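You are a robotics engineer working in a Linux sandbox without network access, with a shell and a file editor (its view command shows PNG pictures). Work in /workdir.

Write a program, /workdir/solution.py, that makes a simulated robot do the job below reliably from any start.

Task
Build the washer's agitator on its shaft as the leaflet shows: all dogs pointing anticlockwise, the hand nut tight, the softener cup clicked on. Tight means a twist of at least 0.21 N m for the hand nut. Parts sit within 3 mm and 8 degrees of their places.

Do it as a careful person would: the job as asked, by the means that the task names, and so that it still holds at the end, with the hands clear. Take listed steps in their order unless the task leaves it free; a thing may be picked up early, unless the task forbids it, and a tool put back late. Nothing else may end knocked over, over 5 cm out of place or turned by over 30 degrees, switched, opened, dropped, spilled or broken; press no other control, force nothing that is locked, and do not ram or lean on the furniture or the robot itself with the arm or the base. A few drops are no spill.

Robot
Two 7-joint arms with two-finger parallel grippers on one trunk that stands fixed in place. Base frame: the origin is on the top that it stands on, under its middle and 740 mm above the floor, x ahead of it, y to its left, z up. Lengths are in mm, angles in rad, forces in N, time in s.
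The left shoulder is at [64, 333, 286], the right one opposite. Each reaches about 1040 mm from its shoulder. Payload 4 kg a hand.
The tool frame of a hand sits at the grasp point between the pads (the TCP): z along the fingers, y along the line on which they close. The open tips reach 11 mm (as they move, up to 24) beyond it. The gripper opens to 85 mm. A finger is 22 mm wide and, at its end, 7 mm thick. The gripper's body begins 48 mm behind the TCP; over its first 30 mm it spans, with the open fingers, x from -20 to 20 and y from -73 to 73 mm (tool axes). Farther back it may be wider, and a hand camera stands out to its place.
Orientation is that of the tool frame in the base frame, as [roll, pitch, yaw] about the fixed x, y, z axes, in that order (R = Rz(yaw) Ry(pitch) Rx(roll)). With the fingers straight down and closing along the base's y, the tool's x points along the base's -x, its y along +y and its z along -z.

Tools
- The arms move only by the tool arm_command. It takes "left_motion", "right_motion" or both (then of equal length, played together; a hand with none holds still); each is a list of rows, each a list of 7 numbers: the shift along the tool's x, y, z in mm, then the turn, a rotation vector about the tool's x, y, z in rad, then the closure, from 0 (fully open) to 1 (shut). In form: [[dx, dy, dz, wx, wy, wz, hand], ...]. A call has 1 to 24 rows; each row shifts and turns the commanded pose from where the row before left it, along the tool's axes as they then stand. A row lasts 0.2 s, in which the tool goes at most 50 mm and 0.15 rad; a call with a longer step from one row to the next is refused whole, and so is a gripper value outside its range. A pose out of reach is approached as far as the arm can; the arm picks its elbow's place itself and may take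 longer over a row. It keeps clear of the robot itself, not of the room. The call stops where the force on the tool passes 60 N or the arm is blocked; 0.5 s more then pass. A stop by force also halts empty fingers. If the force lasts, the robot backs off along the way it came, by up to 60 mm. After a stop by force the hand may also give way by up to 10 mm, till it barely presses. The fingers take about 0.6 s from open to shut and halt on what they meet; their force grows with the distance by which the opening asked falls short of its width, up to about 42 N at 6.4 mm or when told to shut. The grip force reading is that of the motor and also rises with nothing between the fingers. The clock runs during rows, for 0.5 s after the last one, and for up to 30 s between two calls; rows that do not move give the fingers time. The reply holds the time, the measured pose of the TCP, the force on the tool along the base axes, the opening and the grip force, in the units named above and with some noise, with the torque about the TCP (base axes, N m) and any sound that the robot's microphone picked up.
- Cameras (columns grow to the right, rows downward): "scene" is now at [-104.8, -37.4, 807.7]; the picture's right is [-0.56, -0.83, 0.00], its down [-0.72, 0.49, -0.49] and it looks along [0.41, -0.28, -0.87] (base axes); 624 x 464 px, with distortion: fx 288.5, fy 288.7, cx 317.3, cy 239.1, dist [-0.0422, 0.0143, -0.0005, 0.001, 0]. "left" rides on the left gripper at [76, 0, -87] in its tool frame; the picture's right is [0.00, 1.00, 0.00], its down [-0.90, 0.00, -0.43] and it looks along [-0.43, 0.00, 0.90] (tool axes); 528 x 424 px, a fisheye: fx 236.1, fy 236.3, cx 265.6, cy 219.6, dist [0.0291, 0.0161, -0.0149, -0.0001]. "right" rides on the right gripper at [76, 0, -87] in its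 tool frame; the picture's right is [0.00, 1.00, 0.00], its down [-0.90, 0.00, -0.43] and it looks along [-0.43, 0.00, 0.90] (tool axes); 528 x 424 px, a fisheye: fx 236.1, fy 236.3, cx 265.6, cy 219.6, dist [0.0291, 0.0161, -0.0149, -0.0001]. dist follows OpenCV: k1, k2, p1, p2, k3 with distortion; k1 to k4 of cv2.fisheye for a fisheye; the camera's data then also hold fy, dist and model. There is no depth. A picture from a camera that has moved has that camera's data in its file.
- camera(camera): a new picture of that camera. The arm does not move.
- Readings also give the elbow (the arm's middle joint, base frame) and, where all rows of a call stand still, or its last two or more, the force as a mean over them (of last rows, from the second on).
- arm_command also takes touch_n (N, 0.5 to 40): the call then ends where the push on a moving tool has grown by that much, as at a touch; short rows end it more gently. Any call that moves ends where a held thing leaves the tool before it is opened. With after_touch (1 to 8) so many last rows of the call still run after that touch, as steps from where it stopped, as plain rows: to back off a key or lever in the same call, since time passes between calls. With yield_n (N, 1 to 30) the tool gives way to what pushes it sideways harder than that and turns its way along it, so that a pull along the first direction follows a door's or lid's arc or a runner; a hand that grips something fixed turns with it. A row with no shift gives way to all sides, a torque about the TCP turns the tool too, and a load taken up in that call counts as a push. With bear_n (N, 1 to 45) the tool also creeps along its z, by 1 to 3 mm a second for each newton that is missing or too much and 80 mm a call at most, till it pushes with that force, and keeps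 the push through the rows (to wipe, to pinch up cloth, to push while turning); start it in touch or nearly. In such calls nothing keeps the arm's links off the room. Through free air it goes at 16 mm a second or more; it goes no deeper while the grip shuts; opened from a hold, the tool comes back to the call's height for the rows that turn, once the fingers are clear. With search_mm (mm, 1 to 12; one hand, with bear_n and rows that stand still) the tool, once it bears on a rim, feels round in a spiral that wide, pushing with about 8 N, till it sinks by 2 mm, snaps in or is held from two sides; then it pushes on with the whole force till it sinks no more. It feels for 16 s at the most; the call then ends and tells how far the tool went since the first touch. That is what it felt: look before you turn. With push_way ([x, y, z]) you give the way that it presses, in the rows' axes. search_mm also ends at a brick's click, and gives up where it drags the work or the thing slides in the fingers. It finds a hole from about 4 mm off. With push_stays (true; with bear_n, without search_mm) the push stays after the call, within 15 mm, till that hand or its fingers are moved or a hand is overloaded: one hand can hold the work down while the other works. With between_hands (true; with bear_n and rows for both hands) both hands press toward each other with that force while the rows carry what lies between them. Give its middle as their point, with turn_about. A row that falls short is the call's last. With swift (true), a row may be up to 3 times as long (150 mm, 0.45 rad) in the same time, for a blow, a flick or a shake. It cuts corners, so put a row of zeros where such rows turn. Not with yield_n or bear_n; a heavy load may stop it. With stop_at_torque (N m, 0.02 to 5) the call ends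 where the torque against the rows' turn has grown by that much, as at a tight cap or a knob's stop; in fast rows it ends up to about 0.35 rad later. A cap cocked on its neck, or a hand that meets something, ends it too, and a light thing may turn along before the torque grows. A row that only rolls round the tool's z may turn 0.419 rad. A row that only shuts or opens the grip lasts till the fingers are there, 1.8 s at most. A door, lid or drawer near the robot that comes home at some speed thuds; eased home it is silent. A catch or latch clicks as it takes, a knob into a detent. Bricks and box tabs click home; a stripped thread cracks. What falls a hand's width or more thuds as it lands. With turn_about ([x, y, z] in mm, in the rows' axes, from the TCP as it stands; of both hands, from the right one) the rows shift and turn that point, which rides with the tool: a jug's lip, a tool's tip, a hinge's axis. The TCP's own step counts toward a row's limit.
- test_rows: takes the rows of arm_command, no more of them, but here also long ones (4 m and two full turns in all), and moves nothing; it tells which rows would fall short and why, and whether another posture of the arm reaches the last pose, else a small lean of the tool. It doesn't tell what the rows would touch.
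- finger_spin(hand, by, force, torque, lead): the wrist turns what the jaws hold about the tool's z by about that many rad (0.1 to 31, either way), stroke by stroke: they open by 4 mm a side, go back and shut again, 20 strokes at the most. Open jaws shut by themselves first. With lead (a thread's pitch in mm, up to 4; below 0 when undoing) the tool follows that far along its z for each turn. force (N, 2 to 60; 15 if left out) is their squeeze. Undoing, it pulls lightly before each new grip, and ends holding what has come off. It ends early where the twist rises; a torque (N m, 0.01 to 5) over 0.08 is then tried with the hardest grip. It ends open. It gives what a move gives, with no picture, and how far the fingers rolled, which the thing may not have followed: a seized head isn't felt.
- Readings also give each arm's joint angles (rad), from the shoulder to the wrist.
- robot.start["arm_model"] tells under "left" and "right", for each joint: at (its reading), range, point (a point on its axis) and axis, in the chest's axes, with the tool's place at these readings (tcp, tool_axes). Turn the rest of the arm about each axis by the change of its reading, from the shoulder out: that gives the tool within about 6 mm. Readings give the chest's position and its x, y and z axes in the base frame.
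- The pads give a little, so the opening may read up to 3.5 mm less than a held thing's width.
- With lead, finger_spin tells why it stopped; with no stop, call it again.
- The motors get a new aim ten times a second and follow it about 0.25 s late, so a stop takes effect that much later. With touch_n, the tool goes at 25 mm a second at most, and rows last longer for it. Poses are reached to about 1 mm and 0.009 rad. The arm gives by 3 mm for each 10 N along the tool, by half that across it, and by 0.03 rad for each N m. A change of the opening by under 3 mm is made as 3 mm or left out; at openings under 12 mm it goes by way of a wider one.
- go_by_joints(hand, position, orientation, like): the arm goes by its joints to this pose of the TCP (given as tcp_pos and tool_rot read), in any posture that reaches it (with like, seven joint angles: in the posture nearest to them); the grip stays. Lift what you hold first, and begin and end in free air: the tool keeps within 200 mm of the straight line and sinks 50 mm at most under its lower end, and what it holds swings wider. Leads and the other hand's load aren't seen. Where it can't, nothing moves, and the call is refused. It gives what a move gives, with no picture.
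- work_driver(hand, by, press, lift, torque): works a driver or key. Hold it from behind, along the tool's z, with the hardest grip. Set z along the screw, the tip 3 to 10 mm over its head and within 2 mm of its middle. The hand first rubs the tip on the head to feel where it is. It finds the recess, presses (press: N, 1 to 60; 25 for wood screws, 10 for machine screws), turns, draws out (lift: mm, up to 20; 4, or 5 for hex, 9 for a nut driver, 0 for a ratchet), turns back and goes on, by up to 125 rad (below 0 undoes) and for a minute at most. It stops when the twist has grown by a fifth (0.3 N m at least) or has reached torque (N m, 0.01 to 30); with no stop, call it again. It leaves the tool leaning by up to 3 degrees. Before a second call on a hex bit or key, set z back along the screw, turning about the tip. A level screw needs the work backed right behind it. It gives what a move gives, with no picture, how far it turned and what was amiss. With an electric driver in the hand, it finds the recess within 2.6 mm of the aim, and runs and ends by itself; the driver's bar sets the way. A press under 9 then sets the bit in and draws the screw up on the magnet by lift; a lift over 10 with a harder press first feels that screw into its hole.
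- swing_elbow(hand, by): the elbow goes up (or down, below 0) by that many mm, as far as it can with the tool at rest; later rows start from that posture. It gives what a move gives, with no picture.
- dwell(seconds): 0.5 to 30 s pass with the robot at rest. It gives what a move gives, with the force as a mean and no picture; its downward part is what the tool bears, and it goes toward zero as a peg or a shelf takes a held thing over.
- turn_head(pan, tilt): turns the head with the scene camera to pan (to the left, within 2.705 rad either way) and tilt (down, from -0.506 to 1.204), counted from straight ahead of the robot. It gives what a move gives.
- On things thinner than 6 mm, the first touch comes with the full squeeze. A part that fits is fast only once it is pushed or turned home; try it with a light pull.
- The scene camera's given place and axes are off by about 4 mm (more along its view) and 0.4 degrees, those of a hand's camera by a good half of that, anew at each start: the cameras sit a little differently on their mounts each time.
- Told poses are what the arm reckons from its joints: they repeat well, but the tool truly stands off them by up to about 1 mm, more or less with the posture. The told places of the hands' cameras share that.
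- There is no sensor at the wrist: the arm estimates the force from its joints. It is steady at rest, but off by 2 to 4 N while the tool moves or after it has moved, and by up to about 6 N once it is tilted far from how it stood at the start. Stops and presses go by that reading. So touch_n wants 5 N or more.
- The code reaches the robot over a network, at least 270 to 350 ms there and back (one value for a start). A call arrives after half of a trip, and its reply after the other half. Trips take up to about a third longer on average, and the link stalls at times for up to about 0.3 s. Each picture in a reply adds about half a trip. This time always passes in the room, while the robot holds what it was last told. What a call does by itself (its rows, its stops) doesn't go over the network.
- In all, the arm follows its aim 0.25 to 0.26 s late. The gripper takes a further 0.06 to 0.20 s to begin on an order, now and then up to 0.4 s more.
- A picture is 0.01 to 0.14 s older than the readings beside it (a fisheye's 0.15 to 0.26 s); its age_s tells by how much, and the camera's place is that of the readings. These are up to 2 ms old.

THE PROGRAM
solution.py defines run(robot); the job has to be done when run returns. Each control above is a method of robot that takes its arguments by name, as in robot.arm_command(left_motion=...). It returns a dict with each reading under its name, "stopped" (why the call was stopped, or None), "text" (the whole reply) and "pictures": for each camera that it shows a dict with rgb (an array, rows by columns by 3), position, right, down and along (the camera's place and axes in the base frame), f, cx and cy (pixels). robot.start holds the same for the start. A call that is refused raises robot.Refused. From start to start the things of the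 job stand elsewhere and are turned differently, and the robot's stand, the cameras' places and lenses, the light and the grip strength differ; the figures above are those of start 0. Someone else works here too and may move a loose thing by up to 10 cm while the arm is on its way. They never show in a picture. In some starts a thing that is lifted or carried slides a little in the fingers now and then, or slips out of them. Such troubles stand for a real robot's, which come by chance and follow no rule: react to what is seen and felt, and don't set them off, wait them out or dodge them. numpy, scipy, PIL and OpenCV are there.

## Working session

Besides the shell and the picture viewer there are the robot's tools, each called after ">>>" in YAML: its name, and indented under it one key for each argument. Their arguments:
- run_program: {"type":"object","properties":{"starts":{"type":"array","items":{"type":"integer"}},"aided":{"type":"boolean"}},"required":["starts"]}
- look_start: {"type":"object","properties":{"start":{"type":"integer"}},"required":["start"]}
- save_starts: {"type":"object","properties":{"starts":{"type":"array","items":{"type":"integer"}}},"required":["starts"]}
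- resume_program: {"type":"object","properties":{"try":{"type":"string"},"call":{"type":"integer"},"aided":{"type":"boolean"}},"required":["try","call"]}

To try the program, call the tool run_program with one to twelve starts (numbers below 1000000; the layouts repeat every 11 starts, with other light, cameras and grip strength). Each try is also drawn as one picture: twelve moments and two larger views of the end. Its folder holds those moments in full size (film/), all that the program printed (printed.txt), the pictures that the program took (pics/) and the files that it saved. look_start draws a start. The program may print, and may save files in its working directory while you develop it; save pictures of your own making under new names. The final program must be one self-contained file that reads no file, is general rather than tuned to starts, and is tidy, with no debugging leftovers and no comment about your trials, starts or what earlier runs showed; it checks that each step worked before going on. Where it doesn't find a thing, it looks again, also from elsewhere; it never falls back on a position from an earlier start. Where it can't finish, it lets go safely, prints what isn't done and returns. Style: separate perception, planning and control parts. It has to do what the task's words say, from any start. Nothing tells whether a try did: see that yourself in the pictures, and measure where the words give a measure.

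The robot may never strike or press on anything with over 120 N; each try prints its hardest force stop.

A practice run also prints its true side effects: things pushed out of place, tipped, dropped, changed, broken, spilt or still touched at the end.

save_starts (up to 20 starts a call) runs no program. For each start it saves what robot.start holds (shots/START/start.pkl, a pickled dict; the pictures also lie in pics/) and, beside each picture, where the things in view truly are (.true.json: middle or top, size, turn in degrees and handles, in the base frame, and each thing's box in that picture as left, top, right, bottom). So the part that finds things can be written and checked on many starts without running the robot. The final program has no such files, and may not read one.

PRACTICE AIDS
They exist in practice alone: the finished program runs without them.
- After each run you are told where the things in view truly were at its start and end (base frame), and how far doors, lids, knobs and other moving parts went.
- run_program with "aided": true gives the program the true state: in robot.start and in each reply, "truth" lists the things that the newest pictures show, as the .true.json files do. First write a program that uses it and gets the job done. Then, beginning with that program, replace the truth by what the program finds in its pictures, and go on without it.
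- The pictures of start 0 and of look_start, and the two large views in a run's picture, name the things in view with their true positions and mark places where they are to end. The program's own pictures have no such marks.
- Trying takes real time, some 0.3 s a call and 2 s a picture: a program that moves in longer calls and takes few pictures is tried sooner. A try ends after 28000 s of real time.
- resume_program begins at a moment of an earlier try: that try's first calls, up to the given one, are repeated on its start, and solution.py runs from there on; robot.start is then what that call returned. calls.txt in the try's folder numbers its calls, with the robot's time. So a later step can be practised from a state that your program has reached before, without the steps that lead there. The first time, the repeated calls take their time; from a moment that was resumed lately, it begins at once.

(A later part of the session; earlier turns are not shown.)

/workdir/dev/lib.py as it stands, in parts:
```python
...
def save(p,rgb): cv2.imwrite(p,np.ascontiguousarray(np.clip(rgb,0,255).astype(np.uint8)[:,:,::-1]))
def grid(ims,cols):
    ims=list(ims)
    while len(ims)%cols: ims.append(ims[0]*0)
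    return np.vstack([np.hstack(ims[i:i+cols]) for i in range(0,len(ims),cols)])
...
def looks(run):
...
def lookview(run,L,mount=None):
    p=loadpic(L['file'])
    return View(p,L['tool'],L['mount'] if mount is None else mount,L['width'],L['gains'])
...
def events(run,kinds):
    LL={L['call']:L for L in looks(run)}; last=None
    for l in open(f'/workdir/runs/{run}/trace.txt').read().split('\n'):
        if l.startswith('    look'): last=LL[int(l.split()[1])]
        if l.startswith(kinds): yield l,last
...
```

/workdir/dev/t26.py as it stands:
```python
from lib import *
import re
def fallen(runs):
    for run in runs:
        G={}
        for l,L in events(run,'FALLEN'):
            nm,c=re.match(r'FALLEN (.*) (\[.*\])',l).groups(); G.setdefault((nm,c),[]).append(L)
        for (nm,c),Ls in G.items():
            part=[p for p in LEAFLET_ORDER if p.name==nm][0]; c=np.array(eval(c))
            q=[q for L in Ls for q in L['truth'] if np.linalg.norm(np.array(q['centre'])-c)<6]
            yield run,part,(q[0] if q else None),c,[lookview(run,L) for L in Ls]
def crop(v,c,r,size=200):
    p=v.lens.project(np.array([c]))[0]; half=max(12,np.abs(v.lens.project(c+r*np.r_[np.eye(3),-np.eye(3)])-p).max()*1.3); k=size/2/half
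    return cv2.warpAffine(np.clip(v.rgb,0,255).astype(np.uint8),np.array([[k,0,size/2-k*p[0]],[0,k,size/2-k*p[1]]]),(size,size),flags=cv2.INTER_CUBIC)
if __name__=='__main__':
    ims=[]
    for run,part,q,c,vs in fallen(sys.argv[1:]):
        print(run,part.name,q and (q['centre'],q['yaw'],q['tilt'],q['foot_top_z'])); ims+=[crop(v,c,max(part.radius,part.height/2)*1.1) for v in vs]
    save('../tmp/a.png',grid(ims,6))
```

>>> run_program:
  starts: [44,51,50]
  aided: true

```text
start 44: the program ran to its end; ended at 2622 s after 1214 calls; force stops 0; side effects: none; picture: runs/034_start44/film.png
truly, at the start (base frame, mm): vaned base middle [171.0, -612.0, 83.0], turned 70.0 degrees; thrust ring middle [323.0, -410.0, 4.0], turned 33.0 degrees; spiral auger middle [165.0, -35.0, 47.0], turned 94.0 degrees; drive cam middle [321.0, -46.0, 12.0], turned 97.0 degrees; agitator dog middle [68.0, 118.0, 9.0], turned 15.0 degrees; agitator dog middle [386.0, -222.0, 9.0], turned -106.0 degrees; agitator dog middle [311.0, 223.0, 9.0], turned 51.0 degrees; agitator dog middle [416.0, -110.0, 9.0], turned -92.0 degrees; dog retainer middle [378.0, -551.0, 8.0], turned -159.0 degrees; hand nut middle [401.0, -276.0, 9.0], turned -53.0 degrees; softener cup middle [417.0, 99.0, 48.0], turned 148.0 degrees
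truly, at the end (base frame, mm): vaned base middle [200.0, -250.0, 95.0], turned -180.0 degrees; thrust ring middle [200.0, -250.0, 93.0], turned 103.0 degrees; spiral auger middle [201.0, -251.0, 144.0], turned 65.0 degrees; drive cam middle [200.0, -251.0, 189.0], turned 90.0 degrees; agitator dog middle [207.0, -282.0, 192.0], turned -90.0 degrees; agitator dog middle [232.0, -243.0, 192.0], turned 0.0 degrees; agitator dog middle [-62.0, -64.0, 5.0], turned -7.0 degrees; agitator dog middle [193.0, -219.0, 192.0], turned 91.0 degrees; dog retainer middle [378.0, -551.0, 8.0], turned -159.0 degrees; hand nut middle [401.0, -276.0, 9.0], turned -53.0 degrees; softener cup middle [417.0, 99.0, 48.0], turned 148.0 degrees
Trying again: the dog is not in the hand.
Trying again: a pose was refused: it found no way there; nothing moved.
Trying again: the part slipped out of the fingers.
Trying again: the fingers did not close on the dog.
Trying again: the fingers did not close on the dog.
Trying again: the fingers did not close on the dog.
Trying again: the dog was not found where it can be taken.
Trying again: the dog was not found where it can be taken.
Trying again: the dog was not found where it can be taken.
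Trying again: the dog was not found where it can be taken.
Trying again: the dog was not found where it can be taken.
Trying again: the dog was not found where it can be taken.
Trying again: the dog was not found where it can be taken.
Trying again: the dog was not found where it can be taken.
Trying again: the dog was not found where it can be taken.
Stopped: the dog could not be mounted. Not mounted: dog, retainer, hand nut, softener cup.
calls 1214

start 51: the program ran to its end; ended at 2828 s after 1300 calls; force stops 0; side effects: none; picture: runs/034_start51/film.png
truly, at the start (base frame, mm): vaned base middle [182.0, -548.0, 83.0], turned 146.0 degrees; thrust ring middle [391.0, -313.0, 4.0], turned 47.0 degrees; spiral auger middle [193.0, 15.0, 47.0], turned 82.0 degrees; drive cam middle [408.0, 29.0, 12.0], turned -17.0 degrees; agitator dog middle [358.0, -75.0, 9.0], turned -13.0 degrees; agitator dog middle [355.0, 164.0, 9.0], turned 73.0 degrees; agitator dog middle [209.0, 170.0, 9.0], turned 32.0 degrees; agitator dog middle [393.0, 227.0, 9.0], turned 38.0 degrees; dog retainer middle [396.0, -447.0, 8.0], turned 124.0 degrees; hand nut middle [314.0, 41.0, 9.0], turned 133.0 degrees; softener cup middle [114.0, 170.0, 48.0], turned -19.0 degrees
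truly, at the end (base frame, mm): vaned base middle [200.0, -250.0, 95.0], turned -92.0 degrees; thrust ring middle [200.0, -250.0, 93.0], turned 60.0 degrees; spiral auger middle [200.0, -249.0, 144.0], turned 39.0 degrees; drive cam middle [200.0, -251.0, 189.0], turned 0.0 degrees; agitator dog middle [95.0, 6.0, 5.0], turned -33.0 degrees; agitator dog middle [333.0, -45.0, 5.0], turned -119.0 degrees; agitator dog middle [348.0, -19.0, 5.0], turned -128.0 degrees; agitator dog middle [193.0, -219.0, 192.0], turned 92.0 degrees; dog retainer middle [396.0, -447.0, 8.0], turned 124.0 degrees; hand nut middle [314.0, 41.0, 9.0], turned 133.0 degrees; softener cup middle [114.0, 170.0, 48.0], turned -19.0 degrees
Trying again: the fingers did not close on the thrust ring.
Trying again: the fingers met something on the way to the dog.
Trying again: the fingers did not close on the dog.
Trying again: the part slipped out of the fingers.
Trying again: the dog is not in the hand.
Trying again: the dog is not in the hand.
Trying again: the part slipped out of the fingers.
Trying again: the dog was not found where it can be taken.
Trying again: the dog was not found where it can be taken.
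Trying again: the dog was not found where it can be taken.
Trying again: the dog was not found where it can be taken.
Trying again: the dog was not found where it can be taken.
Trying again: the dog was not found where it can be taken.
Trying again: the dog was not found where it can be taken.
Trying again: the dog was not found where it can be taken.
Trying again: the dog was not found where it can be taken.
DEV LIMIT
calls 1301

start 50: the program ran to its end; ended at 2829 s after 1300 calls; force stops 0; side effects: none; picture: runs/034_start50/film.png
truly, at the start (base frame, mm): vaned base middle [197.0, -617.0, 83.0], turned -38.0 degrees; thrust ring middle [399.0, -327.0, 4.0], turned 79.0 degrees; spiral auger middle [60.0, 146.0, 47.0], turned 24.0 degrees; drive cam middle [312.0, -41.0, 12.0], turned -152.0 degrees; agitator dog middle [393.0, -179.0, 9.0], turned -138.0 degrees; agitator dog middle [406.0, -39.0, 9.0], turned -32.0 degrees; agitator dog middle [379.0, -224.0, 9.0], turned 121.0 degrees; agitator dog middle [318.0, 133.0, 9.0], turned -94.0 degrees; dog retainer middle [406.0, -446.0, 8.0], turned -12.0 degrees; hand nut middle [82.0, -74.0, 9.0], turned -141.0 degrees; softener cup middle [221.0, 105.0, 48.0], turned -10.0 degrees
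truly, at the end (base frame, mm): vaned base middle [199.0, -250.0, 95.0], turned 91.0 degrees; thrust ring middle [200.0, -249.0, 93.0], turned 104.0 degrees; spiral auger middle [200.0, -249.0, 144.0], turned -36.0 degrees; drive cam middle [201.0, -250.0, 189.0], turned -180.0 degrees; agitator dog middle [194.0, -219.0, 192.0], turned 89.0 degrees; agitator dog middle [233.0, -242.0, 192.0], turned -1.0 degrees; agitator dog middle [169.0, -257.0, 192.0], turned -178.0 degrees; agitator dog middle [208.0, -281.0, 192.0], turned -89.0 degrees; dog retainer middle [200.0, -249.0, 210.0], turned 33.0 degrees; hand nut middle [82.0, -74.0, 9.0], turned -141.0 degrees; softener cup middle [221.0, 105.0, 48.0], turned -10.0 degrees
Trying again: the part slipped out of the fingers.
Trying again: the dog is not in the hand.
Trying again: the fingers did not close on the dog.
Trying again: the fingers did not close on the dog.
Trying again: the dog is not seen in its seat.
Trying again: the hand nut was not found where it can be taken.
Trying again: the hand nut was not found where it can be taken.
Trying again: a pose was refused: it found no way there; nothing moved.
Trying again: a pose was refused: it found no way there; nothing moved.
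DEV LIMIT
calls 1301
```

```bash
cd /workdir; for s in 44 51; do echo == $s; grep -v '^    ' runs/034_start$s/trace.txt | grep -v '^carry\|^searched' | sed -n '/^set down/,$p' | cut -c1-210 | head -130; done
```

```text
== 44
set down [189. -24.  15.] [-67, 0]
LAID (array([170. , -20. ,   5.3]), array([-0.99, -0.17,  0.  ]))
set down [312. -12.  15.] [-67, 0]
LAID (array([330. , -20. ,   4.7]), array([ 0.97, -0.25,  0.  ]))
set down [231.  84.  15.] [-67, 0]
LAID (array([250. ,  80. ,   5.3]), array([-0.99, -0.17, -0.  ]))
set down [152.  87.  15.] [-67, 0]
SETBACK a pose was refused: it found no way there; nothing moved
set down [ 317. -457.   28.] [20, 0]
LAYING DONE
examined dog [170.0, -20.0, 5.0] 3 (array([171.1, -18.7,   6.1]), array([-0.98, -0.17, -0.12]), np.float64(0.89), [126])
approach dog right [178.3 -20.7  26.6] -15 20 27 69.1 False
close-up (array([171.2, -19. ,   5.3]), array([-0.99, -0.17, -0.  ]), np.float64(0.75)) [(184, [-1.0, -0.2, -0.0]), (132, [1.0, -0.3, 0.0])]
SETBACK the dog is not in the hand
examined dog [161.0, -23.0, 0.0] 3 (array([163.3, -17.5,   6.6]), array([-0.96, -0.29, -0.01]), np.float64(0.84), [128])
approach dog right [170.4 -19.6  25.6] -16 10 27 66.0 False
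close-up (array([163.1, -18. ,   5.3]), array([-0.99, -0.17,  0.  ]), np.float64(0.79)) [(181, [-1.0, -0.2, 0.0]), (128, [1.0, -0.1, 0.1])]
set down [151.  88.  18.] [-67, 13]
SETBACK a pose was refused: it found no way there; nothing moved
set down [151.  88.  18.] [-67, 13]
SETBACK the part slipped out of the fingers
examined dog [140.0, 85.0, 0.0] 3 None
examined dog [310.0, -460.0, 9.0] 3 (array([ 309. , -461.1,    9.3]), array([-0.06,  0.01,  1.  ]), np.float64(0.91), [168])
approach dog right [ 312.4 -467.5   25.7] -62 0 13 56.6 False
close-up (array([ 309.2, -461. ,    9.7]), array([-0.04,  0.  ,  1.  ]), np.float64(0.89)) [(204, [-0.0, 0.0, 1.0])]
set down [166. -14.  26.] [0, 0]
examined dog [331.0, -18.0, 5.0] 3 (array([329.8, -18. ,   5.1]), array([ 0.96, -0.16,  0.23]), np.float64(0.86), [141])
approach dog right [326.2 -16.3  22.4] 153 0 27 61.1 False
close-up (array([330.2, -18.3,   4.7]), array([ 0.97, -0.25, -0.  ]), np.float64(0.64)) [(174, [1.0, -0.3, -0.0]), (155, [-1.0, -0.0, -0.2])]
SETBACK the fingers did not close on the dog
examined dog [330.0, -18.0, 5.0] 3 (array([330.1, -15.9,   6.3]), array([-0.97,  0.  , -0.23]), np.float64(0.89), [148])
approach dog right [335.9 -19.4  24.7] -30 20 27 69.0 False
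close-up (array([330.1, -16.1,   4.7]), array([ 0.97, -0.25,  0.  ]), np.float64(0.71)) [(180, [1.0, -0.3, 0.0]), (154, [-1.0, -0.0, -0.2])]
SETBACK the fingers did not close on the dog
examined dog [169.0, -20.0, 9.0] 3 (array([169.7, -19.6,   9.7]), array([0.03, 0.  , 1.  ]), np.float64(0.94), [191])
approach dog right [169.7 -19.6  25.6] 37 0 27 56.1 False
close-up (array([169.7, -19.7,   9.6]), array([ 0.04, -0.01,  1.  ]), np.float64(0.97)) [(259, [0.0, -0.0, 1.0])]
set down [170. -21.  25.] [-2, 0]
examined dog [330.0, -16.0, 5.0] 3 (array([331.7, -12.8,   6.2]), array([-0.98,  0.01, -0.2 ]), np.float64(0.89), [133])
approach dog right [337.1 -16.8  24.9] -36 20 27 68.3 False
close-up (array([331.7, -13.1,   4.7]), array([ 0.97, -0.25, -0.  ]), np.float64(0.69)) [(171, [1.0, -0.3, -0.0]), (145, [-1.0, -0.1, -0.1])]
SETBACK the fingers did not close on the dog
examined dog [332.0, -13.0, 5.0] 3 (array([333.9,  -9.3,   6.4]), array([-0.98, -0.  , -0.22]), np.float64(0.86), [135])
approach dog right [339.1 -13.6  24.9] -39 20 27 68.9 False
close-up (array([334. ,  -9.7,   5.1]), array([ 0.97, -0.21, -0.09]), np.float64(0.76)) [(165, [1.0, -0.2, -0.1]), (149, [-1.0, -0.1, -0.2])]
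set down [340. -35.  22.] [-67, 18]
examined dog [170.0, -20.0, 9.0] 3 (array([169.9, -20.5,   9.5]), array([0.07, 0.03, 1.  ]), np.float64(0.94), [162])
approach dog right [164.1 -24.8  25.7] 36 0 13 56.7 False
close-up (array([169.8, -20.4,   9.7]), array([0.05, 0.01, 1.  ]), np.float64(0.81)) [(187, [0.1, 0.0, 1.0])]
set down [174. -26.  26.] [1, 0]
examined dog [250.0, 79.0, 5.0] 3 (array([249.4,  78.4,   5.6]), array([-0.87,  0.5 , -0.02]), np.float64(0.71), [116])
approach dog right [253.3  77.7  21.5] -10 0 27 67.9 False
close-up (array([249.2,  77.9,   5.3]), array([-0.99, -0.17, -0.  ]), np.float64(0.62)) [(135, [-1.0, -0.2, -0.0]), (102, [1.0, -0.3, 0.0])]
set down [233.  51.  19.] [-67, 13]
examined dog [330.0, -20.0, 9.0] 3 (array([332.1, -22.4,   9.9]), array([-0.02, -0.06,  1.  ]), np.float64(0.85), [157])
approach dog right [327.5 -28.   26.9] 51 0 13 55.7 False
close-up (array([332. , -22.3,   9.7]), array([-0.03, -0.06,  1.  ]), np.float64(0.79)) [(200, [-0.0, -0.1, 1.0])]
set down [333. -28.  26.] [-3, 0]
examined dog [170.0, -20.0, 9.0] 3 (array([169.5, -20.4,   9.4]), array([-0.04, -0.01,  1.  ]), np.float64(0.91), [178])
approach dog right [169.5 -20.5  25.4] 38 0 27 56.4 False
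close-up (array([169.4, -20.4,   9.7]), array([-0.04, -0.01,  1.  ]), np.float64(0.97)) [(245, [-0.0, -0.0, 1.0])]
set down [170. -21.  25.] [-2, 0]
examined dog [250.0, 40.0, 9.0] 3 (array([247.7,  42.9,   9. ]), array([ 0., -0.,  1.]), np.float64(0.79), [167])
approach dog right [242.   38.4  34.5] 38 0 13 0.5 True
grip dog [ 0.07 -0.08 34.9 ] 90.4 0.73 moved [-0.43  0.14]
recheck None
lowered dog [ 0.1 -0.1 -0.4] 182.6 True
confirm dog [ 0.4 -0.4 -0.3] 0.7 0.94
examined dog [169.0, -20.0, 9.0] 3 (array([170. , -20.3,   9.2]), array([-0.08,  0.  ,  1.  ]), np.float64(0.85), [152])
approach dog right [170.  -20.3  25.2] 129 0 27 56.6 False
close-up (array([170. , -20.2,   9.4]), array([-0.07, -0.01,  1.  ]), np.float64(0.85)) [(213, [-0.1, -0.0, 1.0])]
set down [165. -14.  26.] [1, 0]
examined dog [330.0, -21.0, 9.0] 3 (array([330. , -20.2,   9. ]), array([ 0., -0.,  1.]), np.float64(0.86), [177])
approach dog right [332.1 -27.2  34.5] 107 0 13 1.0 True
grip dog [-0.55 -0.09 34.8 ] 89.1 0.65 moved [-0.23 -0.19]
recheck None
lowered dog [ 0.8 -0.2 -0.4] 182.6 True
confirm dog [ 0.1 -0.3 -1.3] 1.1 1.0
examined dog [170.0, -20.0, 9.0] 3 (array([169.9, -20.3,   9. ]), array([-0., -0.,  1.]), np.float64(0.94), [203])
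approach dog right [165.4 -14.6  34.5] 128 0 13 1.0 True
grip dog [-8.80e-01 -1.00e-02  3.46e+01] -90.8 0.92 moved [ 0.31 -0.37]
recheck None
lowered dog [ 0.6  0.4 -0.1] 182.9 True
confirm dog [ 0.  -0.3 -0.5] 1.4 1.0
examined dog [272.0, 438.0, 10.0] 1 None
examined dog [78.0, 440.0, 10.0] 0 None
examined dog [130.0, 438.0, 10.0] 0 None
examined dog [58.0, 438.0, 10.0] 0 None
examined dog [98.0, 435.0, 10.0] 0 None
SETBACK the dog was not found where it can be taken
examined dog [80.0, 440.0, 10.0] 0 None
examined dog [128.0, 438.0, 10.0] 0 None
examined dog [152.0, 438.0, 10.0] 1 None
examined dog [305.0, 432.0, 10.0] 1 None
SETBACK the dog was not found where it can be taken
examined dog [278.0, 438.0, 10.0] 1 None
examined dog [85.0, 440.0, 10.0] 0 None
examined dog [108.0, 435.0, 10.0] 0 None
examined dog [58.0, 440.0, 10.0] 0 None
SETBACK the dog was not found where it can be taken
examined dog [275.0, 438.0, 10.0] 1 None
examined dog [78.0, 440.0, 10.0] 0 None
examined dog [110.0, 435.0, 10.0] 0 None
examined dog [58.0, 442.0, 10.0] 0 None
SETBACK the dog was not found where it can be taken
examined dog [275.0, 438.0, 10.0] 1 None
examined dog [128.0, 440.0, 10.0] 0 None
examined dog [60.0, 440.0, 10.0] 0 None
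examined dog [102.0, 435.0, 10.0] 0 None
SETBACK the dog was not found where it can be taken
examined dog [258.0, 435.0, 10.0] 1 None
examined dog [58.0, 440.0, 10.0] 0 None
examined dog [100.0, 435.0, 10.0] 0 None
SETBACK the dog was not found where it can be taken
examined dog [280.0, 438.0, 10.0] 1 None
examined dog [78.0, 440.0, 10.0] 0 None
examined dog [112.0, 435.0, 10.0] 0 None
SETBACK the dog was not found where it can be taken
examined dog [288.0, 438.0, 10.0] 1 None
examined dog [95.0, 438.0, 10.0] 0 None
examined dog [60.0, 440.0, 10.0] 0 None
SETBACK the dog was not found where it can be taken
examined dog [278.0, 438.0, 10.0] 1 None
examined dog [80.0, 438.0, 10.0] 0 None
examined dog [108.0, 435.0, 10.0] 0 None
examined dog [60.0, 442.0, 10.0] 0 None
SETBACK the dog was not found where it can be taken
== 51
set down [209. -25.  15.] [-67, 0]
LAID (array([190. , -20. ,   5.3]), array([-0.99, -0.17, -0.  ]))
set down [346. -51.  15.] [-67, 0]
SETBACK the dog is not in the hand
set down [345. -51.  15.] [-67, 0]
SETBACK the dog is not in the hand
set down [345. -51.  16.] [-67, 0]
LAID (array([330. , -40. ,   4.7]), array([ 0.97, -0.25, -0.  ]))
LAYING DONE
examined dog [319.0, -40.0, 0.0] 3 (array([334.2, -43. ,  11.9]), array([-0.97, -0.16, -0.15]), np.float64(0.62), [70])
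approach dog right [339.4 -48.2  32.1] -44 20 27 69.0 False
close-up (array([334.6, -42.1,  13.3]), array([ 0.74,  0.51, -0.44]), np.float64(0.69)) [(130, [0.7, 0.5, -0.4]), (54, [-0.9, -0.1, -0.5])]
SETBACK the fingers met something on the way to the dog
examined dog [335.0, -42.0, 13.0] 3 (array([317.9, -37.7,   9. ]), array([0., 0., 1.]), np.float64(0.78), [147])
approach dog right [313.8 -31.7  34.5] 124 0 13 12.8 True
grip dog [-0.28 -0.21 35.1 ] -89.7 0.91 moved [-0.09 -0.34]
recheck None
lowered dog [0.6 0.8 0.1] 183.1 True
confirm dog [ 0.   0.2 -0.6] 2.0 1.0
examined dog [185.0, -21.0, 5.0] 3 (array([184.6, -21.8,   4.9]), array([-0.98, -0.16, -0.11]), np.float64(0.77), [121])
approach dog right [191.8 -24.   25.4] -16 20 27 69.1 False
close-up (array([185. , -21.1,   5.3]), array([-0.99, -0.17,  0.  ]), np.float64(0.75)) [(157, [-1.0, -0.2, 0.0]), (116, [1.0, -0.3, 0.0])]
SETBACK the fingers did not close on the dog
examined dog [185.0, -21.0, 5.0] 3 (array([188.4, -13.1,   5.3]), array([-0.99, -0.17, -0.  ]), np.float64(0.72), [128])
approach dog right [191.9 -14.1  26.1] -14 10 27 67.0 False
close-up (array([188.4, -13. ,   5.3]), array([-0.99, -0.17,  0.  ]), np.float64(0.84)) [(190, [-1.0, -0.2, 0.0]), (143, [1.0, -0.3, -0.0])]
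SETBACK the part slipped out of the fingers
examined dog [178.0, -19.0, 0.0] 3 None
examined dog [169.0, 9.0, 9.0] 3 (array([166.8,   9.5,   5.3]), array([-0.99, -0.17,  0.  ]), np.float64(0.82), [133])
approach dog right [170.1   8.2  26.1] -21 10 27 67.2 False
close-up (array([166.8,   9.5,   5.3]), array([-0.99, -0.17, -0.  ]), np.float64(0.89)) [(190, [-1.0, -0.2, -0.0]), (140, [1.0, -0.3, 0.0])]
SETBACK the dog is not in the hand
examined dog [156.0, 5.0, 0.0] 3 (array([137.3,  -7.1,   4.7]), array([ 0.97, -0.25,  0.  ]), np.float64(0.97), [161])
approach dog right [141.1  -6.8  26.8] -174 -20 27 84.4 False
close-up (array([137.5,  -7.1,   5.3]), array([-0.98, -0.2 ,  0.1 ]), np.float64(0.97)) [(194, [-1.0, -0.2, 0.1]), (188, [1.0, -0.2, -0.1])]
SETBACK the dog is not in the hand
examined dog [129.0, -16.0, 0.0] 3 (array([135.8,  -5.5,   4.3]), array([-0.96, -0.27, -0.02]), np.float64(0.98), [151])
approach dog right [143.2  -4.8  23.5] 7 10 27 65.8 False
close-up (array([135.9,  -6. ,   5.3]), array([-0.99, -0.17,  0.  ]), np.float64(0.9)) [(213, [-1.0, -0.2, 0.0]), (174, [1.0, -0.3, 0.0])]
SETBACK the part slipped out of the fingers
examined dog [128.0, -14.0, 0.0] 3 (array([94.7,  5.8,  5.3]), array([-0.99, -0.17, -0.  ]), np.float64(0.98), [180])
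examined dog [351.0, -18.0, 9.0] 3 (array([346.7, -18.3,   5. ]), array([-0.98, -0.05, -0.21]), np.float64(0.77), [118])
examined dog [331.0, -45.0, 9.0] 3 (array([332.5, -44.6,   4.7]), array([ 0.97, -0.25, -0.  ]), np.float64(0.68), [118])
examined dog [95.0, 6.0, 5.0] 2 (array([94.2,  5.8,  5.3]), array([-0.99, -0.17, -0.  ]), np.float64(0.95), [131])
examined dog [282.0, 435.0, 10.0] 1 None
examined dog [102.0, 432.0, 10.0] 0 None
examined dog [255.0, 435.0, 10.0] 0 None
examined dog [60.0, 438.0, 10.0] 0 None
SETBACK the dog was not found where it can be taken
examined dog [347.0, -18.0, 5.0] 3 (array([347. , -18.3,   5.3]), array([-0.99, -0.17,  0.  ]), np.float64(0.76), [120])
examined dog [333.0, -45.0, 5.0] 3 (array([332.4, -44.4,   4.7]), array([ 0.97, -0.25, -0.  ]), np.float64(0.69), [127])
examined dog [94.0, 6.0, 5.0] 2 (array([93.9,  5.7,  5.3]), array([-0.99, -0.17,  0.  ]), np.float64(0.95), [127])
examined dog [105.0, 432.0, 10.0] 0 None
examined dog [295.0, 432.0, 10.0] 1 None
examined dog [62.0, 438.0, 10.0] 0 None
SETBACK the dog was not found where it can be taken
examined dog [347.0, -18.0, 5.0] 3 (array([347.1, -18.2,   5.3]), array([-0.99, -0.17, -0.  ]), np.float64(0.8), [109])
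examined dog [332.0, -44.0, 5.0] 3 (array([332.3, -44.3,   4.7]), array([ 0.97, -0.25, -0.  ]), np.float64(0.75), [130])
examined dog [94.0, 6.0, 5.0] 2 (array([94.1,  6. ,  5.3]), array([-0.99, -0.17, -0.  ]), np.float64(0.95), [143])
examined dog [298.0, 432.0, 10.0] 1 None
examined dog [260.0, 435.0, 10.0] 1 None
examined dog [62.0, 440.0, 10.0] 0 None
examined dog [98.0, 435.0, 10.0] 0 None
SETBACK the dog was not found where it can be taken
examined dog [347.0, -18.0, 5.0] 3 (array([346.8, -18. ,   4.5]), array([-0.97, -0.22, -0.11]), np.float64(0.88), [123])
examined dog [332.0, -44.0, 5.0] 3 (array([332.3, -44.5,   4.7]), array([ 0.97, -0.25, -0.  ]), np.float64(0.78), [130])
examined dog [94.0, 6.0, 5.0] 1 None
examined dog [108.0, 432.0, 10.0] 0 None
examined dog [278.0, 435.0, 10.0] 1 None
examined dog [60.0, 440.0, 10.0] 0 None
SETBACK the dog was not found where it can be taken
examined dog [94.0, 6.0, 5.0] 1 None
examined dog [347.0, -18.0, 5.0] 3 (array([347.1, -17.8,   4.9]), array([-0.96, -0.23, -0.15]), np.float64(0.91), [122])
examined dog [332.0, -45.0, 5.0] 3 (array([332.3, -44.5,   4.7]), array([ 0.97, -0.25,  0.  ]), np.float64(0.78), [133])
examined dog [105.0, 432.0, 10.0] 0 None
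examined dog [270.0, 438.0, 10.0] 1 None
examined dog [62.0, 438.0, 10.0] 0 None
SETBACK the dog was not found where it can be taken
examined dog [94.0, 6.0, 5.0] 1 None
examined dog [347.0, -18.0, 5.0] 3 (array([347.2, -18. ,   4.5]), array([-0.96, -0.24, -0.13]), np.float64(0.95), [123])
examined dog [332.0, -45.0, 5.0] 3 (array([332.3, -44.5,   4.7]), array([ 0.97, -0.25, -0.  ]), np.float64(0.72), [132])
examined dog [145.0, 435.0, 10.0] 1 None
examined dog [110.0, 432.0, 10.0] 0 None
examined dog [62.0, 438.0, 10.0] 0 None
SETBACK the dog was not found where it can be taken
examined dog [94.0, 6.0, 5.0] 1 None
examined dog [347.0, -18.0, 5.0] 3 (array([346.9, -18. ,   4.7]), array([-0.97, -0.23, -0.12]), np.float64(0.89), [128])
examined dog [332.0, -44.0, 5.0] 3 (array([332.2, -44.3,   4.7]), array([ 0.97, -0.25,  0.  ]), np.float64(0.84), [139])
examined dog [108.0, 432.0, 10.0] 0 None
examined dog [300.0, 430.0, 10.0] 1 None
examined dog [60.0, 438.0, 10.0] 0 None
examined dog [88.0, 438.0, 10.0] 0 None
SETBACK the dog was not found where it can be taken
examined dog [94.0, 6.0, 5.0] 1 None
examined dog [347.0, -18.0, 5.0] 3 (array([347.1, -17.7,   4.9]), array([-0.96, -0.25, -0.11]), np.float64(0.89), [122])
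examined dog [332.0, -44.0, 5.0] 3 (array([332.5, -44.4,   4.7]), array([ 0.97, -0.25, -0.  ]), np.float64(0.74), [125])
examined dog [125.0, 438.0, 10.0] 0 None
examined dog [105.0, 432.0, 10.0] 0 None
examined dog [258.0, 438.0, 10.0] 0 None
examined dog [62.0, 440.0, 10.0] 0 None
SETBACK the dog was not found where it can be taken
examined dog [94.0, 6.0, 5.0] 1 None
examined dog [347.0, -18.0, 5.0] 3 (array([346.9, -17.9,   4.3]), array([-0.96, -0.24, -0.13]), np.float64(0.94), [122])
examined dog [332.0, -44.0, 5.0] 3 (array([332.3, -44.5,   4.7]), array([ 0.97, -0.25, -0.  ]), np.float64(0.82), [147])
examined dog [105.0, 432.0, 10.0] 0 None
examined dog [260.0, 435.0, 10.0] 1 None
examined dog [60.0, 438.0, 10.0] 0 None
SETBACK the dog was not found where it can be taken
examined dog [94.0, 6.0, 5.0] 1 None
```

```bash
cd /workdir; for s in 44 51 50; do echo == $s; grep -A9 '^close-up' runs/034_start$s/trace.txt | grep -v 'look\|^--' | sed 's/F \[/F[/; s/ q \[.*\] / /' | cut -c1-170 | awk '/^close-up/{print substr($0,1,75); next} /SETBACK|set down/{print; next} /touch_n/{getline n; print "   " $0; print "   " n}' | cut -c1-150 | head -70; done
```

```text
== 44
close-up (array([171.2, -19. ,   5.3]), array([-0.99, -0.17, -0.  ]), np.fl
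       287 r 603.2 [178.9, -21.1, 50.2] [-3.14, 0.174, -0.239] F[2.2, -0.2, 1.2] w 39.2 0.1 {'touch_n': 8.0}
       288 r 605.4 [174.7, -19.5, 26.9] [-3.14, 0.174, -0.237] F[2.5, -2.1, 1.5] w 39.2 0.0 {'touch_n': 8.0}
SETBACK the dog is not in the hand
close-up (array([163.1, -18. ,   5.3]), array([-0.99, -0.17,  0.  ]), np.fl
       323 r 677.2 [170.6, -19.8, 50.4] [3.138, 0.176, -0.264] F[2.9, -1.4, 0.7] w 39.2 0.0 {'touch_n': 8.0}
       324 r 679.4 [166.0, -18.8, 27.0] [3.138, 0.176, -0.264] F[2.9, -1.9, 1.9] w 39.2 0.1 {'touch_n': 8.0}
set down [151.  88.  18.] [-67, 13]
close-up (array([ 309.2, -461. ,    9.7]), array([-0.04,  0.  ,  1.  ]), np
       381 r 800.8 [312.3, -467.1, 55.3] [-3.14, 0.0, -1.07] F[2.4, -0.8, 1.0] w 24.5 0.0 {'touch_n': 8.0}
       382 r 803.3 [312.5, -467.4, 25.7] [-3.14, 0.002, -1.07] F[3.2, 0.9, 2.0] w 24.5 0.0 {'touch_n': 8.0}
set down [166. -14.  26.] [0, 0]
close-up (array([330.2, -18.3,   4.7]), array([ 0.97, -0.25, -0.  ]), np.fl
       421 r 896.9 [323.1, -14.9, 49.5] [-3.138, 0.174, 2.691] F[1.3, -3.6, 1.4] w 39.5 0.1 {'touch_n': 8.0}
       422 r 899.1 [326.5, -16.7, 26.6] [-3.138, 0.174, 2.691] F[1.0, 1.3, 0.2] w 39.5 0.0 {'touch_n': 8.0}
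SETBACK the fingers did not close on the dog
close-up (array([330.1, -16.1,   4.7]), array([ 0.97, -0.25,  0.  ]), np.fl
       458 r 987.4 [319.8, -11.0, 49.2] [3.14, 0.173, 2.661] F[2.9, -1.0, 1.5] w 39.2 0.1 {'touch_n': 8.0}
       459 r 989.4 [323.3, -12.9, 26.0] [3.14, 0.171, 2.66] F[1.5, -0.1, 1.3] w 39.2 0.0 {'touch_n': 8.0}
SETBACK the fingers did not close on the dog
close-up (array([169.7, -19.7,   9.6]), array([ 0.04, -0.01,  1.  ]), np.fl
       493 r 1065.1 [169.6, -19.8, 55.0] [-3.142, 0.001, 0.653] F[3.2, -1.0, 1.3] w 38.8 0.0 {'touch_n': 8.0}
       494 r 1067.6 [169.2, -19.6, 25.1] [-3.142, 0.001, 0.653] F[3.0, -0.7, 1.5] w 38.8 0.0 {'touch_n': 8.0}
set down [170. -21.  25.] [-2, 0]
close-up (array([331.7, -13.1,   4.7]), array([ 0.97, -0.25, -0.  ]), np.fl
       536 r 1164.4 [324.9, -8.8, 50.4] [-3.141, 0.173, 2.55] F[1.5, -1.5, 1.7] w 38.5 0.0 {'touch_n': 8.0}
       537 r 1166.8 [328.8, -11.3, 26.8] [-3.14, 0.173, 2.55] F[4.1, -1.7, 1.3] w 38.5 0.0 {'touch_n': 8.0}
SETBACK the fingers did not close on the dog
close-up (array([334. ,  -9.7,   5.1]), array([ 0.97, -0.21, -0.09]), np.fl
       573 r 1253.8 [324.9, -3.4, 48.8] [-3.141, 0.173, 2.505] F[2.0, 0.0, -0.4] w 38.5 0.1 {'touch_n': 8.0}
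       574 r 1254.9 [324.9, -3.2, 49.3] [-3.141, 0.173, 2.505] F[2.1, 0.0, -0.5] w 38.5 0.1 
       575 r 1257.0 [328.3, -5.0, 25.7] [-3.141, 0.173, 2.505] F[1.6, -2.1, 0.8] w 38.5 0.1 {'touch_n': 8.0}
       576 r 1258.7 [328.1, -5.1, 25.7] [-3.141, 0.173, 2.505] F[1.5, -1.9, 0.9] w 27.2 23.9 
close-up (array([169.8, -20.4,   9.7]), array([0.05, 0.01, 1.  ]), np.float
       615 r 1349.8 [163.9, -25.1, 55.9] [3.142, 0.004, 0.632] F[3.3, 0.0, 1.6] w 24.8 0.1 {'touch_n': 8.0}
       616 r 1352.3 [163.9, -24.8, 25.7] [3.14, 0.004, 0.632] F[3.2, 0.4, 1.0] w 25.2 0.2 {'touch_n': 8.0}
set down [174. -26.  26.] [1, 0]
close-up (array([249.2,  77.9,   5.3]), array([-0.99, -0.17, -0.  ]), np.fl
       656 r 1448.9 [241.5, 78.9, 50.3] [-3.14, 0.176, 2.997] F[4.2, -1.3, 1.4] w 39.2 0.0 {'touch_n': 8.0}
       657 r 1451.4 [245.7, 78.6, 26.6] [3.142, 0.176, 2.995] F[1.6, 1.2, 2.4] w 39.2 0.1 {'touch_n': 8.0}
close-up (array([332. , -22.3,   9.7]), array([-0.03, -0.06,  1.  ]), np.fl
       698 r 1553.5 [327.7, -28.2, 56.5] [3.139, 0.002, 0.878] F[2.7, 0.3, 1.4] w 24.8 0.1 {'touch_n': 8.0}
       699 r 1556.0 [327.2, -28.5, 26.9] [3.139, 0.002, 0.878] F[3.8, -2.9, 1.7] w 24.8 0.1 {'touch_n': 8.0}
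set down [333. -28.  26.] [-3, 0]
close-up (array([169.4, -20.4,   9.7]), array([-0.04, -0.01,  1.  ]), np.fl
       737 r 1638.4 [169.1, -20.5, 54.9] [3.142, 0.003, 0.655] F[1.2, -0.1, 2.1] w 38.8 0.0 {'touch_n': 8.0}
       738 r 1640.9 [169.3, -20.5, 25.4] [3.142, 0.003, 0.655] F[2.5, 1.5, 2.7] w 38.8 0.1 {'touch_n': 8.0}
set down [170. -21.  25.] [-2, 0]
close-up (array([170. , -20.2,   9.4]), array([-0.07, -0.01,  1.  ]), np.fl
       822 r 1826.1 [175.7, -15.5, 55.5] [3.14, 0.003, 0.672] F[4.0, 1.1, 1.7] w 25.2 0.1 {'touch_n': 8.0}
       823 r 1828.6 [175.8, -15.8, 25.7] [3.14, 0.003, 0.672] F[3.1, 0.0, -0.4] w 25.2 0.1 {'touch_n': 8.0}
== 51
close-up (array([334.6, -42.1,  13.3]), array([ 0.74,  0.51, -0.44]), np.fl
       323 r 667.6 [356.3, -57.2, 49.9] [3.14, 0.52, -0.614] F[0.3, 0.4, 0.1] w 38.8 0.0 {'touch_n': 8.0}
       324 r 670.4 [347.9, -49.3, 30.8] [-3.131, 0.517, -0.613] F[2.0, 0.6, 1.2] w 38.8 0.1 {'touch_n': 8.0} stopped in row 7 (right hand): the force 
SETBACK the fingers met something on the way to the dog
close-up (array([185. , -21.1,   5.3]), array([-0.99, -0.17,  0.  ]), np.fl
       406 r 838.5 [192.7, -22.8, 50.6] [-3.136, 0.176, -0.267] F[0.6, -1.4, -1.0] w 38.8 0.0 {'touch_n': 8.0}
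       407 r 840.8 [188.7, -21.9, 26.9] [-3.138, 0.176, -0.267] F[1.0, -0.8, 0.5] w 38.8 0.1 {'touch_n': 8.0}
SETBACK the fingers did not close on the dog
close-up (array([188.4, -13. ,   5.3]), array([-0.99, -0.17,  0.  ]), np.fl
       441 r 914.0 [195.8, -15.0, 50.5] [3.14, 0.174, -0.227] F[0.6, -0.5, -0.1] w 38.8 0.1 {'touch_n': 8.0}
       442 r 916.2 [192.0, -13.4, 26.6] [3.138, 0.176, -0.227] F[0.3, -0.1, -1.0] w 38.8 0.1 {'touch_n': 8.0}
SETBACK the part slipped out of the fingers
close-up (array([166.8,   9.5,   5.3]), array([-0.99, -0.17, -0.  ]), np.fl
       495 r 1028.3 [174.1, 6.6, 50.3] [3.142, 0.176, -0.352] F[0.3, -0.1, -0.1] w 38.8 0.1 {'touch_n': 8.0}
       496 r 1030.6 [170.3, 8.5, 27.2] [3.142, 0.176, -0.352] F[0.6, 0.4, 0.5] w 38.8 0.1 {'touch_n': 8.0}
SETBACK the dog is not in the hand
close-up (array([137.5,  -7.1,   5.3]), array([-0.98, -0.2 ,  0.1 ]), np.fl
       533 r 1130.6 [141.4, -7.1, 50.5] [3.14, 0.002, 0.103] F[1.4, -0.7, 0.3] w 38.4 0.0 {'touch_n': 8.0}
       534 r 1132.8 [141.3, -6.6, 23.5] [3.14, 0.002, 0.103] F[1.4, -0.7, 1.7] w 38.4 0.1 {'touch_n': 8.0}
close-up (array([135.9,  -6. ,   5.3]), array([-0.99, -0.17,  0.  ]), np.fl
       569 r 1213.8 [143.5, -4.8, 50.5] [-3.142, 0.171, 0.12] F[1.1, 0.1, -1.6] w 39.6 0.1 {'touch_n': 8.0}
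       570 r 1216.1 [139.5, -6.1, 27.3] [-3.142, 0.173, 0.12] F[0.8, 0.4, 0.3] w 39.6 0.1 {'touch_n': 8.0}
SETBACK the part slipped out of the fingers
== 50
close-up (array([318.1, 132.1,   9.4]), array([0.06, 0.02, 1.  ]), np.float
       257 r 523.9 [311.2, 131.9, 54.9] [-3.14, 0.002, -0.056] F[0.2, -0.9, 0.3] w 24.7 0.1 {'touch_n': 8.0}
       258 r 524.9 [310.2, 132.5, 55.8] [-3.14, 0.002, -0.056] F[-0.1, -1.2, 0.4] w 24.7 0.0 
close-up (array([288.4, -18. ,   5.3]), array([-0.99, -0.17, -0.  ]), np.fl
       303 r 615.6 [295.1, -22.4, 50.2] [3.142, 0.176, -0.538] F[-0.9, -0.7, 0.7] w 38.7 0.1 {'touch_n': 8.0}
       304 r 617.9 [291.7, -20.6, 26.5] [3.142, 0.176, -0.538] F[-1.3, -0.2, 0.1] w 38.7 0.0 {'touch_n': 8.0}
set down [ 199. -598.   19.] [-67, 13]
close-up (array([ 267.8, -519.8,    4.7]), array([ 0.97, -0.25, -0.  ]), np
       341 r 699.0 [265.1, -527.6, 50.1] [-3.142, 0.175, -1.885] F[-1.2, -1.5, 1.4] w 39.3 0.0 {'touch_n': 8.0}
       342 r 701.2 [266.9, -523.1, 26.3] [3.14, 0.175, -1.887] F[-0.9, -1.4, 0.3] w 39.3 0.1 {'touch_n': 8.0}
set down [ 309. -480.   18.] [-67, 13]
close-up (array([344.5, -59.7,   6.2]), array([-0.98, -0.18, -0.09]), np.fl
       385 r 820.6 [350.8, -64.4, 50.3] [3.14, 0.173, -0.639] F[-0.7, 0.5, -0.2] w 38.5 0.1 {'touch_n': 8.0}
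       386 r 822.9 [347.3, -61.8, 26.1] [3.14, 0.173, -0.639] F[0.1, 0.3, -0.3] w 38.5 0.1 {'touch_n': 8.0}
close-up (array([339.7, -59.4,   5.3]), array([-0.99, -0.17, -0.  ]), np.fl
       421 r 895.3 [348.0, -58.8, 50.8] [-3.14, 0.175, 0.038] F[-1.2, -1.0, -1.2] w 38.5 0.0 {'touch_n': 8.0}
       422 r 897.5 [343.9, -59.5, 26.7] [-3.14, 0.176, 0.038] F[-1.2, -1.9, 0.9] w 38.5 0.1 {'touch_n': 8.0}
set down [308. -30.  19.] [-67, 13]
close-up (array([ 192.2, -555.3,    4.7]), array([ 0.97, -0.25, -0.  ]), np
       462 r 997.8 [198.9, -551.3, 50.2] [3.142, 0.173, 0.525] F[-1.2, -0.3, 0.8] w 38.5 0.0 {'touch_n': 8.0}
       463 r 1000.0 [195.3, -552.5, 27.4] [-3.14, 0.173, 0.525] F[-1.3, -0.8, 0.7] w 38.5 0.1 {'touch_n': 8.0}
SETBACK the fingers did not close on the dog
close-up (array([ 194.5, -558. ,    4.7]), array([ 0.97, -0.25, -0.  ]), np
       545 r 1183.0 [204.6, -552.9, 49.8] [-3.138, 0.176, 0.44] F[-1.2, -0.9, 0.5] w 38.7 0.1 {'touch_n': 8.0}
       546 r 1185.0 [201.6, -554.6, 26.4] [-3.138, 0.176, 0.442] F[0.0, -0.6, 0.8] w 38.7 0.1 {'touch_n': 8.0}
SETBACK the fingers did not close on the dog
close-up (array([ 309.4, -464. ,    9.8]), array([-0.06, -0.02,  1.  ]), np
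       580 r 1257.2 [309.4, -464.0, 55.0] [3.14, 0.0, -1.316] F[0.9, -0.8, 1.5] w 38.5 0.1 {'touch_n': 8.0}
       581 r 1259.7 [309.1, -463.8, 25.4] [3.14, 0.0, -1.316] F[0.4, 0.7, 1.6] w 38.5 0.0 {'touch_n': 8.0}
set down [171. -21.  25.] [-3, 0]
close-up (array([ 194.8, -558.7,    4.7]), array([ 0.97, -0.25, -0.  ]), np
       695 r 1477.2 [194.8, -558.3, 49.2] [3.138, 0.0, 0.459] F[-1.2, -0.5, 1.4] w 38.7 0.0 {'touch_n': 8.0}
       696 r 1479.5 [194.8, -558.5, 24.9] [3.138, 0.0, 0.459] F[-0.7, -0.5, 0.8] w 38.7 0.0 {'touch_n': 8.0}
set down [306. -29.  18.] [-67, 23]
close-up (array([170.3, -20.2,   8.9]), array([-0.08, -0.01,  1.  ]), np.fl
       737 r 1587.3 [170.5, -20.0, 54.4] [3.136, 0.001, 2.218] F[0.6, 1.3, -0.5] w 38.5 0.0 {'touch_n': 8.0}
       738 r 1589.8 [169.7, -20.0, 25.2] [3.136, 0.002, 2.22] F[-0.4, 0.0, 1.3] w 38.5 0.1 {'touch_n': 8.0}
set down [191. -41.  25.] [-5, 0]
close-up (array([189.9, -38.7,   9.1]), array([-0.07, -0.02,  1.  ]), np.fl
       824 r 1773.4 [195.8, -34.6, 55.3] [-3.137, 0.002, 0.586] F[-1.5, -0.4, -0.2] w 25.2 0.0 {'touch_n': 8.0}
       825 r 1775.9 [196.0, -35.0, 25.7] [-3.138, 0.002, 0.586] F[-0.4, 0.3, 0.5] w 25.2 0.0 {'touch_n': 8.0}
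```

```bash
cd /workdir/dev; cat > t35.py <<'EOF'
from t26 import *
ims=[]
for run,calls in (('034_start44',(286,420)),('034_start51',(405,532)),('034_start50',(302,461))):
    LL=looks(run)
    for l,L in events(run,'close-up'):
        if not any(abs(L['call']-c)<4 for c in calls): continue
        n=[float(x) for x in re.findall(r'-?\d+\.?\d*',l)]; v=lookview(run,L)
        ims.append(crop(v,np.array(n[:3]),16,400)); print(run,L['call'],n[:6])
save('../tmp/a.png',grid(ims,3))
EOF
python3 t35.py; cd ..; for s in 44 51 50; do echo == $s; awk '/^close-up/{print substr($0,1,75); k=1; next} k&&/ w [0-9.]+ [1-9][0-9]\.|SETBACK/{print substr($0,1,140); n++; if(n>=2||/SETBACK/){k=0;n=0}}' runs/034_start$s/trace.txt | grep -A2 'array(\[-0.9\|array(\[ 0.9' | sed 's/F \[[^]]*\]//; s/ q \[.*//' ; done
```

```text
034_start44 283 [171.2, -19.0, 5.3, -0.99, -0.17, -0.0]
034_start44 417 [330.2, -18.3, 4.7, 0.97, -0.25, -0.0]
034_start51 402 [185.0, -21.1, 5.3, -0.99, -0.17, 0.0]
034_start50 299 [288.4, -18.0, 5.3, -0.99, -0.17, -0.0]
034_start50 458 [192.2, -555.3, 4.7, 0.97, -0.25, -0.0]
== 44
close-up (array([171.2, -19. ,   5.3]), array([-0.99, -0.17, -0.  ]), np.fl
    289 r 607.1 [175.0, -19.6, 27.3] [-3.14, 0.172, -0.239]  w 24.8 23.2
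    290 r 608.5 [175.2, -19.0, 49.9] [-3.134, 0.171, -0.237]  w 4.0 20.6
close-up (array([163.1, -18. ,   5.3]), array([-0.99, -0.17,  0.  ]), np.fl
    325 r 680.9 [166.1, -18.9, 27.5] [3.138, 0.176, -0.264]  w 24.8 23.5
    326 r 682.1 [166.1, -18.8, 46.5] [3.138, 0.176, -0.264]  w 24.5 24.2
--
close-up (array([330.2, -18.3,   4.7]), array([ 0.97, -0.25, -0.  ]), np.fl
    423 r 900.8 [326.4, -16.6, 31.8] [3.142, 0.172, 2.689]  w 18.8 23.3
SETBACK the fingers did not close on the dog
close-up (array([330.1, -16.1,   4.7]), array([ 0.97, -0.25,  0.  ]), np.fl
    460 r 991.0 [323.2, -13.0, 31.4] [3.136, 0.173, 2.66]  w 18.0 24.3
SETBACK the fingers did not close on the dog
--
close-up (array([331.7, -13.1,   4.7]), array([ 0.97, -0.25, -0.  ]), np.fl
    538 r 1168.2 [329.3, -10.8, 33.1] [3.136, 0.171, 2.548]  w 16.8 23.8
SETBACK the fingers did not close on the dog
close-up (array([334. ,  -9.7,   5.1]), array([ 0.97, -0.21, -0.09]), np.fl
    576 r 1258.7 [328.1, -5.1, 25.7] [-3.141, 0.173, 2.505]  w 27.2 23.9
    577 r 1259.9 [327.5, -5.3, 45.3] [-3.141, 0.173, 2.505]  w 27.2 24.3
--
close-up (array([249.2,  77.9,   5.3]), array([-0.99, -0.17, -0.  ]), np.fl
    658 r 1453.1 [245.4, 78.6, 27.0] [3.142, 0.174, 2.997]  w 24.8 23.6
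    659 r 1454.6 [246.1, 78.6, 47.1] [3.142, 0.174, 2.995]  w 24.0 23.9
== 51
close-up (array([185. , -21.1,   5.3]), array([-0.99, -0.17,  0.  ]), np.fl
    408 r 842.6 [188.6, -22.8, 34.0] [-3.133, 0.173, -0.267]  w 16.4 43.9
SETBACK the fingers did not close on the dog
close-up (array([188.4, -13. ,   5.3]), array([-0.99, -0.17,  0.  ]), np.fl
    443 r 917.9 [192.2, -13.2, 29.1] [-3.14, 0.174, -0.225]  w 23.2 43.9
    444 r 919.4 [192.7, -13.7, 46.8] [3.14, 0.175, -0.227]  w 0.0 35.2
close-up (array([166.8,   9.5,   5.3]), array([-0.99, -0.17, -0.  ]), np.fl
    497 r 1032.2 [170.3, 8.4, 27.7] [-3.14, 0.176, -0.352]  w 24.4 43.9
    498 r 1033.5 [170.4, 7.7, 46.7] [3.142, 0.176, -0.352]  w 12.5 43.3
close-up (array([137.5,  -7.1,   5.3]), array([-0.98, -0.2 ,  0.1 ]), np.fl
    535 r 1134.5 [141.8, -6.3, 25.9] [-3.14, 0.002, 0.103]  w 23.9 44.1
    536 r 1135.8 [141.3, -6.7, 43.8] [-3.141, 0.002, 0.103]  w 12.5 43.9
close-up (array([135.9,  -6. ,   5.3]), array([-0.99, -0.17,  0.  ]), np.fl
    571 r 1217.6 [139.6, -5.8, 27.6] [-3.14, 0.173, 0.122]  w 24.4 43.6
    572 r 1219.2 [139.6, -5.3, 46.8] [-3.142, 0.173, 0.12]  w 0.0 35.5
== 50
close-up (array([288.4, -18. ,   5.3]), array([-0.99, -0.17, -0.  ]), np.fl
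    305 r 619.4 [291.9, -20.7, 27.8] [-3.14, 0.176, -0.538]  w 24.4 40.4
    306 r 620.6 [291.5, -19.6, 46.6] [3.142, 0.175, -0.538]  w 24.4 40.7
close-up (array([ 267.8, -519.8,    4.7]), array([ 0.97, -0.25, -0.  ]), np
    343 r 702.6 [267.0, -523.3, 26.4] [-3.142, 0.175, -1.885]  w 27.3 40.9
    344 r 703.9 [267.1, -523.5, 46.8] [-3.142, 0.173, -1.885]  w 27.3 40.7
close-up (array([344.5, -59.7,   6.2]), array([-0.98, -0.18, -0.09]), np.fl
    387 r 824.6 [347.4, -61.6, 28.2] [3.141, 0.173, -0.639]  w 24.4 40.8
    388 r 825.8 [347.9, -61.2, 46.6] [3.141, 0.173, -0.639]  w 12.5 40.5
close-up (array([339.7, -59.4,   5.3]), array([-0.99, -0.17, -0.  ]), np.fl
    423 r 899.2 [344.0, -59.4, 27.9] [-3.138, 0.173, 0.038]  w 24.4 40.8
    424 r 900.6 [344.3, -59.2, 46.5] [-3.14, 0.175, 0.038]  w 23.9 40.8
close-up (array([ 192.2, -555.3,    4.7]), array([ 0.97, -0.25, -0.  ]), np
    464 r 1001.7 [195.3, -552.9, 34.4] [3.134, 0.171, 0.523]  w 15.6 41.0
SETBACK the fingers did not close on the dog
close-up (array([ 194.5, -558. ,    4.7]), array([ 0.97, -0.25, -0.  ]), np
    547 r 1186.6 [201.1, -554.3, 32.1] [3.142, 0.176, 0.44]  w 17.2 40.9
SETBACK the fingers did not close on the dog
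--
close-up (array([ 194.8, -558.7,    4.7]), array([ 0.97, -0.25, -0.  ]), np
    697 r 1481.2 [194.8, -558.4, 24.9] [3.138, 0.0, 0.459]  w 27.3 41.0
    698 r 1482.4 [194.7, -557.7, 45.1] [3.138, 0.0, 0.459]  w 27.3 41.2
```

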